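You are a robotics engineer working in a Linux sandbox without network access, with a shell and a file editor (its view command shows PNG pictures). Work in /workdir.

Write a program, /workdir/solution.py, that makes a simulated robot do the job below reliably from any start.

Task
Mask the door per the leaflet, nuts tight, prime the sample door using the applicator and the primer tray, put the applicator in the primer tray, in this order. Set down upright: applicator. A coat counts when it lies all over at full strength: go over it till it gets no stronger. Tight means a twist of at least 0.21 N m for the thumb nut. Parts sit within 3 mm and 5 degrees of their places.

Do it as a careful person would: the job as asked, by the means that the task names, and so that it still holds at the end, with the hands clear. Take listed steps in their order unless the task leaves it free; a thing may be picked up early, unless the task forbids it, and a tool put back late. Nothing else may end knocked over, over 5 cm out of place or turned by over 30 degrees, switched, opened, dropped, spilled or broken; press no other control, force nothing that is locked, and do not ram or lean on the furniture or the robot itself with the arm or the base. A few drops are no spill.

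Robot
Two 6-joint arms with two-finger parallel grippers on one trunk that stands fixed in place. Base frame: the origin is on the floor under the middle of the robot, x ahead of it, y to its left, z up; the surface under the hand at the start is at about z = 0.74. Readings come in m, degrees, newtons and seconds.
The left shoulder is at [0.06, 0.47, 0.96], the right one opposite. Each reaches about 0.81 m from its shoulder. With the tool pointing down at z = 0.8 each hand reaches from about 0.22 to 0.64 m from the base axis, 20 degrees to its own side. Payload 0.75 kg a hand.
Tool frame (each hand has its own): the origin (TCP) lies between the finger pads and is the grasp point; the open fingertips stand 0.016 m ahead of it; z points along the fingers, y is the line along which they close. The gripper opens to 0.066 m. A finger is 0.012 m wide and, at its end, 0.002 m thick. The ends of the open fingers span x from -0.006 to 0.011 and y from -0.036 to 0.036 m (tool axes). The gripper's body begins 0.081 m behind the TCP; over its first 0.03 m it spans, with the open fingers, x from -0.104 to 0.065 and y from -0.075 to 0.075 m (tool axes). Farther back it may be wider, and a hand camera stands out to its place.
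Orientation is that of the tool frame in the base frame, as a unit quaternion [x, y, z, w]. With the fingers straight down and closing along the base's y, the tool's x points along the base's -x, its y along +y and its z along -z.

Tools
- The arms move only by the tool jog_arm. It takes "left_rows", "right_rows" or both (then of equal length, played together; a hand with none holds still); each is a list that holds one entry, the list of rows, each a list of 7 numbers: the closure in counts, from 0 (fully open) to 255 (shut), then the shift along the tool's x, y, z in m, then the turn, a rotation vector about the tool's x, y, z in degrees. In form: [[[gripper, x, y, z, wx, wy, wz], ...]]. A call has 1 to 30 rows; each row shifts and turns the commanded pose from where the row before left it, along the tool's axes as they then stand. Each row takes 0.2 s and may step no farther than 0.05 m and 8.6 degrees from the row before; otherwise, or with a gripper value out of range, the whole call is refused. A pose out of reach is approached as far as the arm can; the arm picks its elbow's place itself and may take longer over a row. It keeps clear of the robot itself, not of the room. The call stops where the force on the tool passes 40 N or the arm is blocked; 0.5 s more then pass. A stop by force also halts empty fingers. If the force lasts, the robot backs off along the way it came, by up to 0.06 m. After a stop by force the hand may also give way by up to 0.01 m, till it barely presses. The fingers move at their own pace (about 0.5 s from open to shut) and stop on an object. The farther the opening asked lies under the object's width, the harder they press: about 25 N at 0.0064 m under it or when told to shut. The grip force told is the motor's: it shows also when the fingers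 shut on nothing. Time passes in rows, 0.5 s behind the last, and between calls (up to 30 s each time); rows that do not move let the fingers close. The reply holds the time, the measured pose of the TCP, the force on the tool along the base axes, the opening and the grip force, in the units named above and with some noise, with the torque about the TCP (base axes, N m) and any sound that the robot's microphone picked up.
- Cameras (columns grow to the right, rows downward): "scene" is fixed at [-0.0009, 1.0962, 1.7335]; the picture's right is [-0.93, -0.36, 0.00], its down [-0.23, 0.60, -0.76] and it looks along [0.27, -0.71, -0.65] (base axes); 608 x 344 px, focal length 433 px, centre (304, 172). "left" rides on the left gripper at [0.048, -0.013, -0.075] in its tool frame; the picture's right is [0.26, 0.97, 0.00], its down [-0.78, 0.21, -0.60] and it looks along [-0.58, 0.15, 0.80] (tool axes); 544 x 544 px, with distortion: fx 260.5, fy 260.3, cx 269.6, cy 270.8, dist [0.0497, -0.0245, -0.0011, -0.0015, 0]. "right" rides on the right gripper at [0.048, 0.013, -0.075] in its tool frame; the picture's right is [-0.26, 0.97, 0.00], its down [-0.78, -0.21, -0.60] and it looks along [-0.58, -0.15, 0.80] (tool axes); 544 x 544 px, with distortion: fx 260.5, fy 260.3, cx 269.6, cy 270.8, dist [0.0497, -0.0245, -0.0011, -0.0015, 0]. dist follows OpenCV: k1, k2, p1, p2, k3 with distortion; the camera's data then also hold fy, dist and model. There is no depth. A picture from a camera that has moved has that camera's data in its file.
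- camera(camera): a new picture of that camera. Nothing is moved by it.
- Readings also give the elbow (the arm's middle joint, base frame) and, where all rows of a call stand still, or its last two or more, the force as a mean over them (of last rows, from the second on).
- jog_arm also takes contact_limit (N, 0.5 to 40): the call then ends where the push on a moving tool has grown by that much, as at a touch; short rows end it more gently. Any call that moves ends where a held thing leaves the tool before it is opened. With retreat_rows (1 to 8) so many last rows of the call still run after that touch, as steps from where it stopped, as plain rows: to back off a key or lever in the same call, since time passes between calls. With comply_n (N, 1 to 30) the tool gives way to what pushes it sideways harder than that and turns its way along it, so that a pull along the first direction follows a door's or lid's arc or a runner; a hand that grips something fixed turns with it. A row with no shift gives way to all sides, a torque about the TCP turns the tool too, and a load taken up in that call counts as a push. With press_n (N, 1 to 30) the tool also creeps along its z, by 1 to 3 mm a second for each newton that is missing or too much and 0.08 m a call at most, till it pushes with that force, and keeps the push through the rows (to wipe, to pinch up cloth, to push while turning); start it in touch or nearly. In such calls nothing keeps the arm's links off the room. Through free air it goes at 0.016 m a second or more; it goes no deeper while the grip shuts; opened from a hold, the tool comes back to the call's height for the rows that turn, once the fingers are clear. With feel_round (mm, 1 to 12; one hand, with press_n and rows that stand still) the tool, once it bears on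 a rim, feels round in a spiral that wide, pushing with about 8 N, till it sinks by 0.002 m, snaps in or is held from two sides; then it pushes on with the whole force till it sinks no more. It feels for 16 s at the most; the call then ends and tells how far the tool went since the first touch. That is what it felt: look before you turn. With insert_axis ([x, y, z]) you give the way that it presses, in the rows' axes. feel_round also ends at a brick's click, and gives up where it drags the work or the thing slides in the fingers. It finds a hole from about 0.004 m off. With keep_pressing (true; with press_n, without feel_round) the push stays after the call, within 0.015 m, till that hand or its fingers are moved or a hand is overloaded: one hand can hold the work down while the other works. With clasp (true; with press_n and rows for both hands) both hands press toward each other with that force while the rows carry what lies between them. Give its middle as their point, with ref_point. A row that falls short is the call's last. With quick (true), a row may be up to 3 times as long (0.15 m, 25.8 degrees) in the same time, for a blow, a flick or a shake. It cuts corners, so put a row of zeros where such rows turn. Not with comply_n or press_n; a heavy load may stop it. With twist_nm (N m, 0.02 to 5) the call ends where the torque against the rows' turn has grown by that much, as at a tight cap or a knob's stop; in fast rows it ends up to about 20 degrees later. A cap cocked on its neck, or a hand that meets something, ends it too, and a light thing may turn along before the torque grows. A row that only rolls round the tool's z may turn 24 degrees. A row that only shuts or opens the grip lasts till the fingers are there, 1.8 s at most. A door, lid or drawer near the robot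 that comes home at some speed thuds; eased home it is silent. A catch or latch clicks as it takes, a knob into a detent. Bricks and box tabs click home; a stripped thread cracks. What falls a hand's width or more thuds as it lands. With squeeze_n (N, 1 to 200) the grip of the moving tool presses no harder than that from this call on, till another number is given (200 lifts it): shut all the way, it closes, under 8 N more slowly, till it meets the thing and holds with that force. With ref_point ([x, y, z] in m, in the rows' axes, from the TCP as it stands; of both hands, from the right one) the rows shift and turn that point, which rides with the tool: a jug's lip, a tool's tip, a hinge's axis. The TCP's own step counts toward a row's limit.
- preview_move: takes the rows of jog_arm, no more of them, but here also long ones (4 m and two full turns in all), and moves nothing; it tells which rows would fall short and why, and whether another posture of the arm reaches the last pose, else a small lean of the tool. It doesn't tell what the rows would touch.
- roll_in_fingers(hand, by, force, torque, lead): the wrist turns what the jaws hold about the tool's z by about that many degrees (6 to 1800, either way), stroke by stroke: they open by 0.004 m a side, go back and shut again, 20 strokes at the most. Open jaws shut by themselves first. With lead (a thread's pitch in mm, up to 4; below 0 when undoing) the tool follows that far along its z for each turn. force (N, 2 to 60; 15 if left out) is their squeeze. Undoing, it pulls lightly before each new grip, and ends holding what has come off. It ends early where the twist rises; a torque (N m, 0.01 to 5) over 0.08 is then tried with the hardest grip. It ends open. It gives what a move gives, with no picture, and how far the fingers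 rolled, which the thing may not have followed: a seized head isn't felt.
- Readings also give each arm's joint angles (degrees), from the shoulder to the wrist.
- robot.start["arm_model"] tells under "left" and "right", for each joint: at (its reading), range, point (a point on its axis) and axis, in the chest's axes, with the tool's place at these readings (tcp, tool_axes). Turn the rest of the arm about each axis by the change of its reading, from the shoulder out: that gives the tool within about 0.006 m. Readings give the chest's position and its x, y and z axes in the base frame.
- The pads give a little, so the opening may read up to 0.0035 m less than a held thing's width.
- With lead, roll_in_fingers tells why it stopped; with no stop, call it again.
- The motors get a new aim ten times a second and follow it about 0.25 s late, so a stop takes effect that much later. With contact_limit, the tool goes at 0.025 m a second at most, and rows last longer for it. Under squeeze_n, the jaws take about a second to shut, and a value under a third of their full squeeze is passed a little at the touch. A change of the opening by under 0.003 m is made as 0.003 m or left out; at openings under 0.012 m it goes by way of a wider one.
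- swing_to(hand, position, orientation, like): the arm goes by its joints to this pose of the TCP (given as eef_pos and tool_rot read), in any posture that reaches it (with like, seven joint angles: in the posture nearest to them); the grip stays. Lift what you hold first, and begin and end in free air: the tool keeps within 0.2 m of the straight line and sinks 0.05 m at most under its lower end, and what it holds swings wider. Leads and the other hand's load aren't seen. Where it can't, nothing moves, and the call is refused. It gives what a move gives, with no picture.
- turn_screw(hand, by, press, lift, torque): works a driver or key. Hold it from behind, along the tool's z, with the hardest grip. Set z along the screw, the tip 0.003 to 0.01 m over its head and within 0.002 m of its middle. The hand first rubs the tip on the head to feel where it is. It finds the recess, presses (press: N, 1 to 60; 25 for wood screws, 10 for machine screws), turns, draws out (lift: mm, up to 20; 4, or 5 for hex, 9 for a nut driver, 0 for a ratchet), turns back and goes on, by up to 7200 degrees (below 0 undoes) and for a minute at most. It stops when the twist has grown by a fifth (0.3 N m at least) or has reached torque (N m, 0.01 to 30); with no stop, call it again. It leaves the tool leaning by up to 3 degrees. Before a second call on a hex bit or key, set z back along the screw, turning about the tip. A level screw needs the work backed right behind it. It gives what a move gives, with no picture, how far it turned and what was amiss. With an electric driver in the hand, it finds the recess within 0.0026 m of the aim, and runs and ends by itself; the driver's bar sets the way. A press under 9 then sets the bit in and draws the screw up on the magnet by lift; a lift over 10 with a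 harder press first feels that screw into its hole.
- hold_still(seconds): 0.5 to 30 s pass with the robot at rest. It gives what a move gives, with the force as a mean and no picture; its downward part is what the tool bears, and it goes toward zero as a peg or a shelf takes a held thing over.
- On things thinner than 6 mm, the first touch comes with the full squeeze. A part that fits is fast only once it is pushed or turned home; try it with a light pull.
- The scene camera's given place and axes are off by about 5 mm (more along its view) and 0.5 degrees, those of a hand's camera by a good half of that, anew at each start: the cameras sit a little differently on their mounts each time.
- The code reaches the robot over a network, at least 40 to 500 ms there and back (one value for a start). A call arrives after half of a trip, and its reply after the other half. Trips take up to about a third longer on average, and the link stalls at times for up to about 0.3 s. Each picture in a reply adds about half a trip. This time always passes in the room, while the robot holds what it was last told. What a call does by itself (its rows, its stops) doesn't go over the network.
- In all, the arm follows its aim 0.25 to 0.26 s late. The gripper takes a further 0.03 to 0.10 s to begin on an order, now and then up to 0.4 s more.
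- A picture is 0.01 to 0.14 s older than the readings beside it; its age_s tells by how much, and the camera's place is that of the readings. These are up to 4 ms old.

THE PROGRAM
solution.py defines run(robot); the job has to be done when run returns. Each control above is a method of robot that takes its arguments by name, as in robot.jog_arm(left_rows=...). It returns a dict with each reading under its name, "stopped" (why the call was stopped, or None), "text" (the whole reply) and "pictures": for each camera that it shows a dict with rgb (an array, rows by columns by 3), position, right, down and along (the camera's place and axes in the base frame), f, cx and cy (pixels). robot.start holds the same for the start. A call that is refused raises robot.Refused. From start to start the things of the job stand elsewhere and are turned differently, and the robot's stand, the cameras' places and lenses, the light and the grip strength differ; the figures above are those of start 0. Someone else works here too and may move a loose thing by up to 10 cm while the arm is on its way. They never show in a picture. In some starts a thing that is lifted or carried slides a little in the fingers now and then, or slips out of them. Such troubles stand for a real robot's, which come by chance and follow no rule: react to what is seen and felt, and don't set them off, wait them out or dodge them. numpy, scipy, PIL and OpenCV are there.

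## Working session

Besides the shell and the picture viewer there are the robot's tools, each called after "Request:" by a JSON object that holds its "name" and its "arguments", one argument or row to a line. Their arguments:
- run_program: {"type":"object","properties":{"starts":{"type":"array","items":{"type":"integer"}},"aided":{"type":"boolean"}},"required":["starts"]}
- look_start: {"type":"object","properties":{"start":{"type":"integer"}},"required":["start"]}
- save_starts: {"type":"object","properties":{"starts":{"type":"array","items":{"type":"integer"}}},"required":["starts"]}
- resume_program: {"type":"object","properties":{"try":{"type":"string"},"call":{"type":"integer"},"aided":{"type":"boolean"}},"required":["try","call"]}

Start 0 reads:
time_s: 0.0
left_eef_pos: [0.353, 0.03, 1.0206]
left_tool_rot: [0.0, 1.0, 0.006, -0.005]
left_contact_force: [-0.7, 1.2, -0.3]
left_ft_torque: [-0.1, -0.05, 0.0]
left_width: 0.066
left_grip_force: 0.0
left_joint angles: [56.3, 40.5, 0.0, 35.8, 0.1, 104.6, 56.3]
left_elbow: [0.1931, 0.2703, 1.1491]
right_eef_pos: [0.3427, -0.2397, 1.0132]
right_tool_rot: [-0.002, 1.0, -0.002, -0.003]
right_contact_force: [0.7, 0.8, 0.7]
right_ft_torque: [-0.06, 0.04, 0.0]
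right_width: 0.066
right_grip_force: 0.2
right_joint angles: [39.1, 1.9, 0.0, 96.7, 0.1, 81.8, 39.0]
right_elbow: [0.114, -0.426, 1.2581]
chest position: [-0.0002, 0.0, 0.96]
chest axes: [[1.0, 0.0004, 0.0], [-0.0004, 1.0, 0.0], [0.0, 0.0, 1.0]]
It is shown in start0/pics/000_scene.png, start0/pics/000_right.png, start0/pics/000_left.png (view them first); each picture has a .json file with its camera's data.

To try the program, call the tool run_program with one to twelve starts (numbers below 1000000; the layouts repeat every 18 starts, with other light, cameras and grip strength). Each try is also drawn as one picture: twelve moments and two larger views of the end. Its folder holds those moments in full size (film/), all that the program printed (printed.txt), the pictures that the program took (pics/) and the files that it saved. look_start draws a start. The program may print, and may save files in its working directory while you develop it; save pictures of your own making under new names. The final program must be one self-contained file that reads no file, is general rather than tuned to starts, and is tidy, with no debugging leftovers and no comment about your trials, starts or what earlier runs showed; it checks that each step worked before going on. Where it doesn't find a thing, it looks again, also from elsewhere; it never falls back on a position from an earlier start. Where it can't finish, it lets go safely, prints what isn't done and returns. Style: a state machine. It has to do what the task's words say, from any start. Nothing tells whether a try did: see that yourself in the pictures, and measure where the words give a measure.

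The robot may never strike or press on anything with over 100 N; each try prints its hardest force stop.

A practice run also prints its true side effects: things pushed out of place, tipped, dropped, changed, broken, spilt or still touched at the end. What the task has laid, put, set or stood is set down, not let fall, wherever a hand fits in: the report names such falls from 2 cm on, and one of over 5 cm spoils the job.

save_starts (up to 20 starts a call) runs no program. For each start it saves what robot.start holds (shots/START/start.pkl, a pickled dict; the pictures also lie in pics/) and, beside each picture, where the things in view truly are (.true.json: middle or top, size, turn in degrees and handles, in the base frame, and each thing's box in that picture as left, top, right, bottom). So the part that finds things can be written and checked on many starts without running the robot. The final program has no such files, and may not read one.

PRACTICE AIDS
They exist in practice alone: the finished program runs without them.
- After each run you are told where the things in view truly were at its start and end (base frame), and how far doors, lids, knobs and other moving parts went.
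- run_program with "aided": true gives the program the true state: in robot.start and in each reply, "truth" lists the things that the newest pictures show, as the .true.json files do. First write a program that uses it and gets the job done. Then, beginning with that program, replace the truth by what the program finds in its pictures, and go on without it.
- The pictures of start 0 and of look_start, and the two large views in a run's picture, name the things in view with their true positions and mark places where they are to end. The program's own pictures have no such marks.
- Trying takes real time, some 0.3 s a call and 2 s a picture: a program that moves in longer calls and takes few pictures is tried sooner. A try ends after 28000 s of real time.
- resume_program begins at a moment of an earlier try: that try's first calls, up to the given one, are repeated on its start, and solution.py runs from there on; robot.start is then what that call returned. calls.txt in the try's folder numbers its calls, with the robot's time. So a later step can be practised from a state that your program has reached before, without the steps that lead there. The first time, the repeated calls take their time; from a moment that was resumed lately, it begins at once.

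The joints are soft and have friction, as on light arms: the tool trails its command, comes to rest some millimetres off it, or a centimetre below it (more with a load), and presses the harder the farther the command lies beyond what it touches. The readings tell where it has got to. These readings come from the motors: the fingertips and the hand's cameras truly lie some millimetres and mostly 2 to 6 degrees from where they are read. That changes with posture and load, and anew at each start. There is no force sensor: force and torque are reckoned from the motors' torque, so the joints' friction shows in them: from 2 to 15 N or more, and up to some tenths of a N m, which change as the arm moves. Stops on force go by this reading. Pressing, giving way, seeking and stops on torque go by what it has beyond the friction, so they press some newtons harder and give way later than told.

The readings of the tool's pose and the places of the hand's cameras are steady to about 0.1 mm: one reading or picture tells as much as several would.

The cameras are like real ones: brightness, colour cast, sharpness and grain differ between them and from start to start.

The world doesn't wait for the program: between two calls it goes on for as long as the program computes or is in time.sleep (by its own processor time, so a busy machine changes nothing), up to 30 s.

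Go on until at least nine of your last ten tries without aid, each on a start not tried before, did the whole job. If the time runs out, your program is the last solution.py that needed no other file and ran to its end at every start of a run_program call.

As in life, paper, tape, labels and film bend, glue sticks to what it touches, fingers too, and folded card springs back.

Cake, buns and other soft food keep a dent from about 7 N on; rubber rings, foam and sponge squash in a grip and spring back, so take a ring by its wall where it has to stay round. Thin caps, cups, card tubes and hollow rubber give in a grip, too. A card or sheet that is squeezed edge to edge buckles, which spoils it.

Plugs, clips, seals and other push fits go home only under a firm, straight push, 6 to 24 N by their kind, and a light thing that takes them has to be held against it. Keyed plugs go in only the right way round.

```bash
cd /workdir; ls -laR . | head -50; cat start0/pics/*.json
```

```text
.:
total 16
drwxr-xr-x  4 agent agent 4096 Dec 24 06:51 .
drwxr-xr-x 22 root  root  4096 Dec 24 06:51 ..
drwxr-xr-x  2 agent agent 4096 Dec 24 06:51 pics
drwxr-xr-x  3 agent agent 4096 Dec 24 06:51 start0

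./pics:
total 8
drwxr-xr-x 2 agent agent 4096 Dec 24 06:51 .
drwxr-xr-x 4 agent agent 4096 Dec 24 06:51 ..

./start0:
total 12
drwxr-xr-x 3 agent agent 4096 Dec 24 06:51 .
drwxr-xr-x 4 agent agent 4096 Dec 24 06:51 ..
drwxr-xr-x 2 agent agent 4096 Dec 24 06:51 pics

./start0/pics:
total 1080
drwxr-xr-x 2 agent agent   4096 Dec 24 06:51 .
drwxr-xr-x 3 agent agent   4096 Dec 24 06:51 ..
-rw-r--r-- 1 agent agent    275 Jan  1  1970 000_left.json
-rw-r--r-- 1 agent agent 419875 Jan  1  1970 000_left.png
-rw-r--r-- 1 agent agent    277 Jan  1  1970 000_right.json
-rw-r--r-- 1 agent agent 335595 Jan  1  1970 000_right.png
-rw-r--r-- 1 agent agent    200 Jan  1  1970 000_scene.json
-rw-r--r-- 1 agent agent 327663 Jan  1  1970 000_scene.png
{"position": [0.3064, 0.0158, 1.0962], "right": [-0.255, 0.9669, 0.0125], "down": [0.7824, 0.1988, 0.5901], "along": [0.5681, 0.1603, -0.8072], "f": 260.5, "cx": 269.6, "cy": 270.8, "fy": 260.3, "dist": [0.0497, -0.0245, -0.0011, -0.0015, 0], "model": "radial", "age_s": 0.1}{"position": [0.2955, -0.2262, 1.088], "right": [0.2544, 0.967, -0.0065], "down": [0.78, -0.2011, 0.5926], "along": [0.5717, -0.1559, -0.8055], "f": 260.5, "cx": 269.6, "cy": 270.8, "fy": 260.3, "dist": [0.0497, -0.0245, -0.0011, -0.0015, 0], "model": "radial", "age_s": 0.127}{"position": [-0.0009, 1.0962, 1.7335], "right": [-0.9343, -0.3565, 0.0], "down": [-0.2303, 0.6037, -0.7632], "along": [0.2721, -0.7131, -0.6462], "f": 433.4, "cx": 304.0, "cy": 172.0, "age_s": 0.128}
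```

View /workdir/start0/pics/000_scene.png

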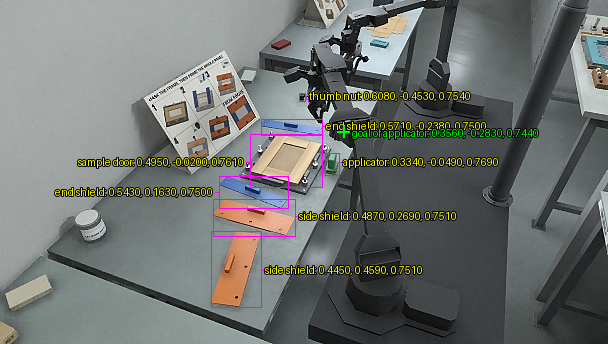

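View /workdir/start0/pics/000_right.png

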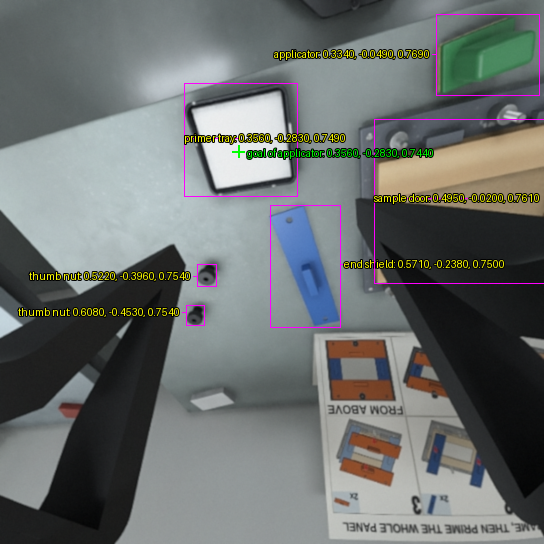

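View /workdir/start0/pics/000_left.png

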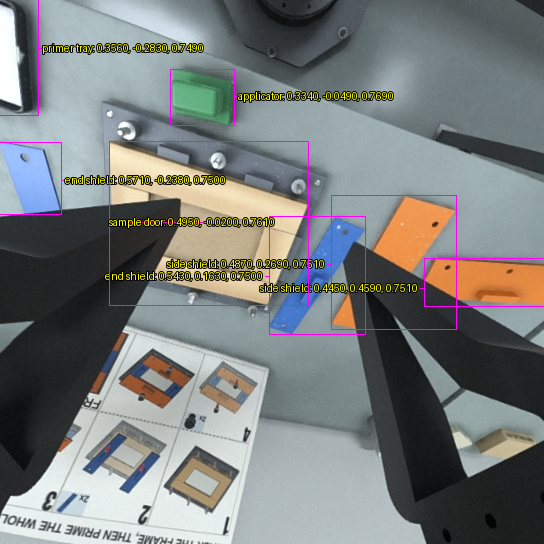

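Request:
{"name": "save_starts", "arguments": {
  "starts": [0,1,2,3,4,5,6,7,8,9,10,11,12,13,14,15,16,17]
}}

```text
shots/0: start.pkl, pics/000_scene.true.json, pics/000_right.true.json, pics/000_left.true.json
shots/1: start.pkl, pics/000_scene.true.json, pics/000_right.true.json, pics/000_left.true.json
shots/2: start.pkl, pics/000_scene.true.json, pics/000_right.true.json, pics/000_left.true.json
shots/3: start.pkl, pics/000_scene.true.json, pics/000_right.true.json, pics/000_left.true.json
shots/4: start.pkl, pics/000_scene.true.json, pics/000_right.true.json, pics/000_left.true.json
shots/5: start.pkl, pics/000_scene.true.json, pics/000_right.true.json, pics/000_left.true.json
shots/6: start.pkl, pics/000_scene.true.json, pics/000_right.true.json, pics/000_left.true.json
shots/7: start.pkl, pics/000_scene.true.json, pics/000_right.true.json, pics/000_left.true.json
shots/8: start.pkl, pics/000_scene.true.json, pics/000_right.true.json, pics/000_left.true.json
shots/9: start.pkl, pics/000_scene.true.json, pics/000_right.true.json, pics/000_left.true.json
shots/10: start.pkl, pics/000_scene.true.json, pics/000_right.true.json, pics/000_left.true.json
shots/11: start.pkl, pics/000_scene.true.json, pics/000_right.true.json, pics/000_left.true.json
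shots/12: start.pkl, pics/000_scene.true.json, pics/000_right.true.json, pics/000_left.true.json
shots/13: start.pkl, pics/000_scene.true.json, pics/000_right.true.json, pics/000_left.true.json
shots/14: start.pkl, pics/000_scene.true.json, pics/000_right.true.json, pics/000_left.true.json
shots/15: start.pkl, pics/000_scene.true.json, pics/000_right.true.json, pics/000_left.true.json
shots/16: start.pkl, pics/000_scene.true.json, pics/000_right.true.json, pics/000_left.true.json
shots/17: start.pkl, pics/000_scene.true.json, pics/000_right.true.json, pics/000_left.true.json
```

```bash
cd /workdir; nproc; free -g; python3 -V; python3 -c "import cv2, scipy, numpy; print(cv2.__version__, scipy.__version__, numpy.__version__)"; pip list 2>/dev/null
```

```text
2
               total        used        free      shared  buff/cache   available
Mem:               3           0           3           0           0           3
Swap:              0           0           0
Python 3.13.15
4.12.0 1.16.1 2.3.5
```

```bash
cd /workdir; ls -R shots/0; cat shots/0/pics/000_scene.true.json; echo; cat shots/0/pics/000_right.true.json; echo; cat shots/0/pics/000_left.true.json; python3 -c "
import pickle
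d=pickle.load(open('shots/0/start.pkl','rb'))
for k,v in d.items():
    if k=='pictures':
        for c,p in v.items(): print(c,{a:(b.shape if hasattr(b,'shape') and b.ndim>1 else b) for a,b in p.items()})
    else: print(k,v)
"
```

```text
shots/0:
pics
start.pkl

shots/0/pics:
000_left.json
000_left.png
000_left.true.json
000_right.json
000_right.png
000_right.true.json
000_scene.json
000_scene.png
000_scene.true.json
{"time_s": 0.0, "things": [{"name": "end shield", "centre": [0.543, 0.163, 0.75], "size": [0.05, 0.244, 0.021], "yaw": -96.0, "tilt": 0, "foot_top_z": [0.74, 0.761], "box": [219, 176, 288, 208]}, {"name": "side shield", "centre": [0.487, 0.269, 0.751], "size": [0.25, 0.077, 0.022], "yaw": 2.0, "tilt": 0, "foot_top_z": [0.74, 0.762], "box": [213, 199, 295, 236]}, {"name": "end shield", "centre": [0.571, -0.238, 0.75], "size": [0.05, 0.244, 0.021], "yaw": 97.0, "tilt": 0, "foot_top_z": [0.74, 0.761], "box": [261, 119, 322, 135]}, {"name": "side shield", "centre": [0.445, 0.459, 0.751], "size": [0.25, 0.077, 0.022], "yaw": 103.0, "tilt": 0, "foot_top_z": [0.74, 0.762], "box": [211, 231, 261, 307]}, {"name": "thumb nut", "centre": [0.608, -0.453, 0.754], "size": [0.028, 0.028, 0.028], "yaw": -11.0, "tilt": 0, "foot_top_z": [0.74, 0.768], "box": [299, 93, 305, 101]}, {"name": "thumb nut", "centre": [0.522, -0.396, 0.754], "size": [0.028, 0.028, 0.028], "yaw": -41.0, "tilt": 0, "foot_top_z": [0.74, 0.768]}, {"name": "applicator", "centre": [0.334, -0.049, 0.769], "size": [0.06, 0.04, 0.058], "yaw": 97.0, "tilt": 0, "foot_top_z": [0.74, 0.798], "box": [325, 153, 339, 175]}, {"name": "sample door", "centre": [0.495, -0.02, 0.761], "size": [0.24, 0.18, 0.018], "yaw": -90.0, "tilt": 0, "foot_top_z": [0.752, 0.77], "box": [250, 134, 322, 187]}, {"name": "primer tray",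 "centre": [0.356, -0.283, 0.749], "size": [0.11, 0.1, 0.018], "yaw": 86.0, "tilt": 0, "foot_top_z": [0.74, 0.758]}, {"name": "mask tray", "top": [0.356, -0.283, 0.744], "size": [0.104, 0.094], "yaw": 86.0}]}
{"time_s": 0.0, "things": [{"name": "end shield", "centre": [0.543, 0.163, 0.75], "size": [0.05, 0.244, 0.021], "yaw": -96.0, "tilt": 0, "foot_top_z": [0.74, 0.761]}, {"name": "side shield", "centre": [0.487, 0.269, 0.751], "size": [0.25, 0.077, 0.022], "yaw": 2.0, "tilt": 0, "foot_top_z": [0.74, 0.762]}, {"name": "end shield", "centre": [0.571, -0.238, 0.75], "size": [0.05, 0.244, 0.021], "yaw": 97.0, "tilt": 0, "foot_top_z": [0.74, 0.761], "box": [270, 205, 340, 327]}, {"name": "side shield", "centre": [0.445, 0.459, 0.751], "size": [0.25, 0.077, 0.022], "yaw": 103.0, "tilt": 0, "foot_top_z": [0.74, 0.762]}, {"name": "thumb nut", "centre": [0.608, -0.453, 0.754], "size": [0.028, 0.028, 0.028], "yaw": -11.0, "tilt": 0, "foot_top_z": [0.74, 0.768], "box": [186, 305, 204, 325]}, {"name": "thumb nut", "centre": [0.522, -0.396, 0.754], "size": [0.028, 0.028, 0.028], "yaw": -41.0, "tilt": 0, "foot_top_z": [0.74, 0.768], "box": [197, 264, 216, 286]}, {"name": "applicator", "centre": [0.334, -0.049, 0.769], "size": [0.06, 0.04, 0.058], "yaw": 97.0, "tilt": 0, "foot_top_z": [0.74, 0.798], "box": [436, 14, 539, 95]}, {"name": "sample door", "centre": [0.495, -0.02, 0.761], "size": [0.24, 0.18, 0.018], "yaw": -90.0, "tilt": 0, "foot_top_z": [0.752, 0.77], "box": [374, 119, 561, 283]}, {"name": "primer tray", "centre": [0.356, -0.283, 0.749], "size": [0.11, 0.1, 0.018], "yaw": 86.0, "tilt": 0, "foot_top_z": [0.74, 0.758], "box": [184, 83, 297, 196]}, {"name": "mask tray", "top": [0.356, -0.283, 0.744], "size": [0.104, 0.094], "yaw": 86.0}]}
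{"time_s": 0.0, "things": [{"name": "end shield", "centre": [0.543, 0.163, 0.75], "size": [0.05, 0.244, 0.021], "yaw": -96.0, "tilt": 0, "foot_top_z": [0.74, 0.761], "box": [269, 216, 365, 334]}, {"name": "side shield", "centre": [0.487, 0.269, 0.751], "size": [0.25, 0.077, 0.022], "yaw": 2.0, "tilt": 0, "foot_top_z": [0.74, 0.762], "box": [331, 195, 456, 329]}, {"name": "end shield", "centre": [0.571, -0.238, 0.75], "size": [0.05, 0.244, 0.021], "yaw": 97.0, "tilt": 0, "foot_top_z": [0.74, 0.761], "box": [-1, 142, 61, 214]}, {"name": "side shield", "centre": [0.445, 0.459, 0.751], "size": [0.25, 0.077, 0.022], "yaw": 103.0, "tilt": 0, "foot_top_z": [0.74, 0.762], "box": [424, 258, 562, 306]}, {"name": "thumb nut", "centre": [0.608, -0.453, 0.754], "size": [0.028, 0.028, 0.028], "yaw": -11.0, "tilt": 0, "foot_top_z": [0.74, 0.768]}, {"name": "thumb nut", "centre": [0.522, -0.396, 0.754], "size": [0.028, 0.028, 0.028], "yaw": -41.0, "tilt": 0, "foot_top_z": [0.74, 0.768]}, {"name": "applicator", "centre": [0.334, -0.049, 0.769], "size": [0.06, 0.04, 0.058], "yaw": 97.0, "tilt": 0, "foot_top_z": [0.74, 0.798], "box": [170, 69, 234, 125]}, {"name": "sample door", "centre": [0.495, -0.02, 0.761], "size": [0.24, 0.18, 0.018], "yaw": -90.0, "tilt": 0, "foot_top_z": [0.752, 0.77], "box": [109, 141, 308, 305]}, {"name": "primer tray", "centre": [0.356, -0.283, 0.749], "size": [0.11, 0.1, 0.018], "yaw": 86.0, "tilt": 0, "foot_top_z": [0.74, 0.758], "box": [-24, -14, 38, 115]}, {"name": "mask tray", "top": [0.356, -0.283, 0.744], "size": [0.104, 0.094], "yaw": 86.0}]}stopped None
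text time_s: 0.0
left_eef_pos: [0.353, 0.03, 1.0206]
left_tool_rot: [0.0, 1.0, 0.006, -0.005]
left_contact_force: [-0.7, 1.2, -0.3]
left_ft_torque: [-0.1, -0.05, 0.0]
left_width: 0.066
left_grip_force: 0.0
left_joint angles: [56.3, 40.5, 0.0, 35.8, 0.1, 104.6, 56.3]
left_elbow: [0.1931, 0.2703, 1.1491]
right_eef_pos: [0.3427, -0.2397, 1.0132]
right_tool_rot: [-0.002, 1.0, -0.002, -0.003]
right_contact_force: [0.7, 0.8, 0.7]
right_ft_torque: [-0.06, 0.04, 0.0]
right_width: 0.066
right_grip_force: 0.2
right_joint angles: [39.1, 1.9, 0.0, 96.7, 0.1, 81.8, 39.0]
right_elbow: [0.114, -0.426, 1.2581]
chest position: [-0.0002, 0.0, 0.96]
chest axes: [[1.0, 0.0004, 0.0], [-0.0004, 1.0, 0.0], [0.0, 0.0, 1.0]]
time_s 0.0
left_eef_pos [0.353, 0.03, 1.0206]
left_tool_rot [0.0, 1.0, 0.006, -0.005]
left_contact_force [-0.7, 1.2, -0.3]
left_ft_torque [-0.1, -0.05, 0.0]
left_width 0.066
left_grip_force 0.0
left_joint angles [56.3, 40.5, 0.0, 35.8, 0.1, 104.6, 56.3]
left_elbow [0.1931, 0.2703, 1.1491]
right_eef_pos [0.3427, -0.2397, 1.0132]
right_tool_rot [-0.002, 1.0, -0.002, -0.003]
right_contact_force [0.7, 0.8, 0.7]
right_ft_torque [-0.06, 0.04, 0.0]
right_width 0.066
right_grip_force 0.2
right_joint angles [39.1, 1.9, 0.0, 96.7, 0.1, 81.8, 39.0]
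right_elbow [0.114, -0.426, 1.2581]
chest position [-0.0002, 0.0, 0.96]
chest axes [[1.0, 0.0004, 0.0], [-0.0004, 1.0, 0.0], [0.0, 0.0, 1.0]]
scene {'position': array([-9.0000e-04,  1.0962e+00,  1.7335e+00]), 'right': array([-0.9343, -0.3565,  0.    ]), 'down': array([-0.2303,  0.6037, -0.7632]), 'along': array([ 0.2721, -0.7131, -0.6462]), 'f': 433.4, 'cx': 304.0, 'cy': 172.0, 'age_s': 0.128, 'rgb': (344, 608, 3)}
right {'position': array([ 0.2955, -0.2262,  1.088 ]), 'right': array([ 0.2544,  0.967 , -0.0065]), 'down': array([ 0.78  , -0.2011,  0.5926]), 'along': array([ 0.5717, -0.1559, -0.8055]), 'f': 260.5, 'cx': 269.6, 'cy': 270.8, 'fy': 260.3, 'dist': array([ 0.0497, -0.0245, -0.0011, -0.0015,  0.    ]), 'model': 'radial', 'age_s': 0.127, 'rgb': (544, 544, 3)}
left {'position': array([0.3064, 0.0158, 1.0962]), 'right': array([-0.255 ,  0.9669,  0.0125]), 'down': array([0.7824, 0.1988, 0.5901]), 'along': array([ 0.5681,  0.1603, -0.8072]), 'f': 260.5, 'cx': 269.6, 'cy': 270.8, 'fy': 260.3, 'dist': array([ 0.0497, -0.0245, -0.0011, -0.0015,  0.    ]), 'model': 'radial', 'age_s': 0.1, 'rgb': (544, 544, 3)}
arm_model {'left': {'at': [56.3, 40.53, 0.0, 35.79, 0.14, 104.57, 56.29], 'range': [[-175.0, 175.0], [-104.0, 70.0], [0.0, 0.0], [2.0, 178.0], [-175.0, 175.0], [-105.0, 126.0], [-175.0, 175.0]], 'point': [[0.06, 0.47, -0.0481], [0.06, 0.47, 0.0], [0.06, 0.47, 0.0], [0.1933, 0.2702, 0.1893], [0.3011, 0.1085, 0.2367], [0.355, 0.0277, 0.2603], [0.3539, 0.0289, 0.1556]], 'axis': [[0.0, 0.0, -1.0], [0.8319, 0.5549, 0.0], [0.0, 0.0, 0.0], [0.8319, 0.5549, 0.0], [-0.5391, 0.8083, -0.2366], [0.8322, 0.5544, -0.0024], [0.0105, -0.0114, 0.9999]], 'slides': [False, False, False, False, False, False, False], 'tcp': [0.353, 0.03, 0.0606], 'tool_axes': [[-1.0, -0.0001, 0.0097],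 [0.0, 0.9999, 0.0114], [-0.0097, 0.0114, -0.9999]]}, 'right': {'at': [39.14, 1.89, 0.0, 96.74, 0.08, 81.79, 38.95], 'range': [[-175.0, 175.0], [-104.0, 70.0], [0.0, 0.0], [2.0, 178.0], [-175.0, 175.0], [-105.0, 126.0], [-175.0, 175.0]], 'point': [[0.06, -0.47, -0.048], [0.06, -0.47, 0.0], [0.06, -0.47, 0.0], [0.1138, -0.4262, 0.2979], [0.2672, -0.3014, 0.2679], [0.3439, -0.239, 0.2529], [0.3432, -0.2394, 0.1481]], 'axis': [[0.0, 0.0, 1.0], [-0.6312, 0.7756, 0.0], [0.0, 0.0, 0.0], [-0.6312, 0.7756, 0.0], [0.7668, 0.624, -0.1501], [-0.631, 0.7758, 0.0013], [-0.0065, -0.0036, -1.0]], 'slides': [False, False, False, False, False, False, False], 'tcp': [0.3426, -0.2397, 0.0531], 'tool_axes': [[-1.0, -0.0022, 0.0058], [-0.0023, 1.0, -0.0036], [-0.0058, -0.0036, -1.0]]}}
```

```bash
cd /workdir; mkdir -p view; python3 -c "
import cv2, numpy as np
for k in range(2):
    ims=[cv2.imread(f'shots/{i}/pics/000_scene.png') for i in range(9*k,9*k+9)]
    for i,im in enumerate(ims): cv2.putText(im,str(9*k+i),(5,25),0,0.8,(0,0,255),2)
    cv2.imwrite(f'view/scenes{k}.png',np.vstack([np.hstack(ims[3*r:3*r+3]) for r in range(3)]))
"
```

```text
(no output)
```

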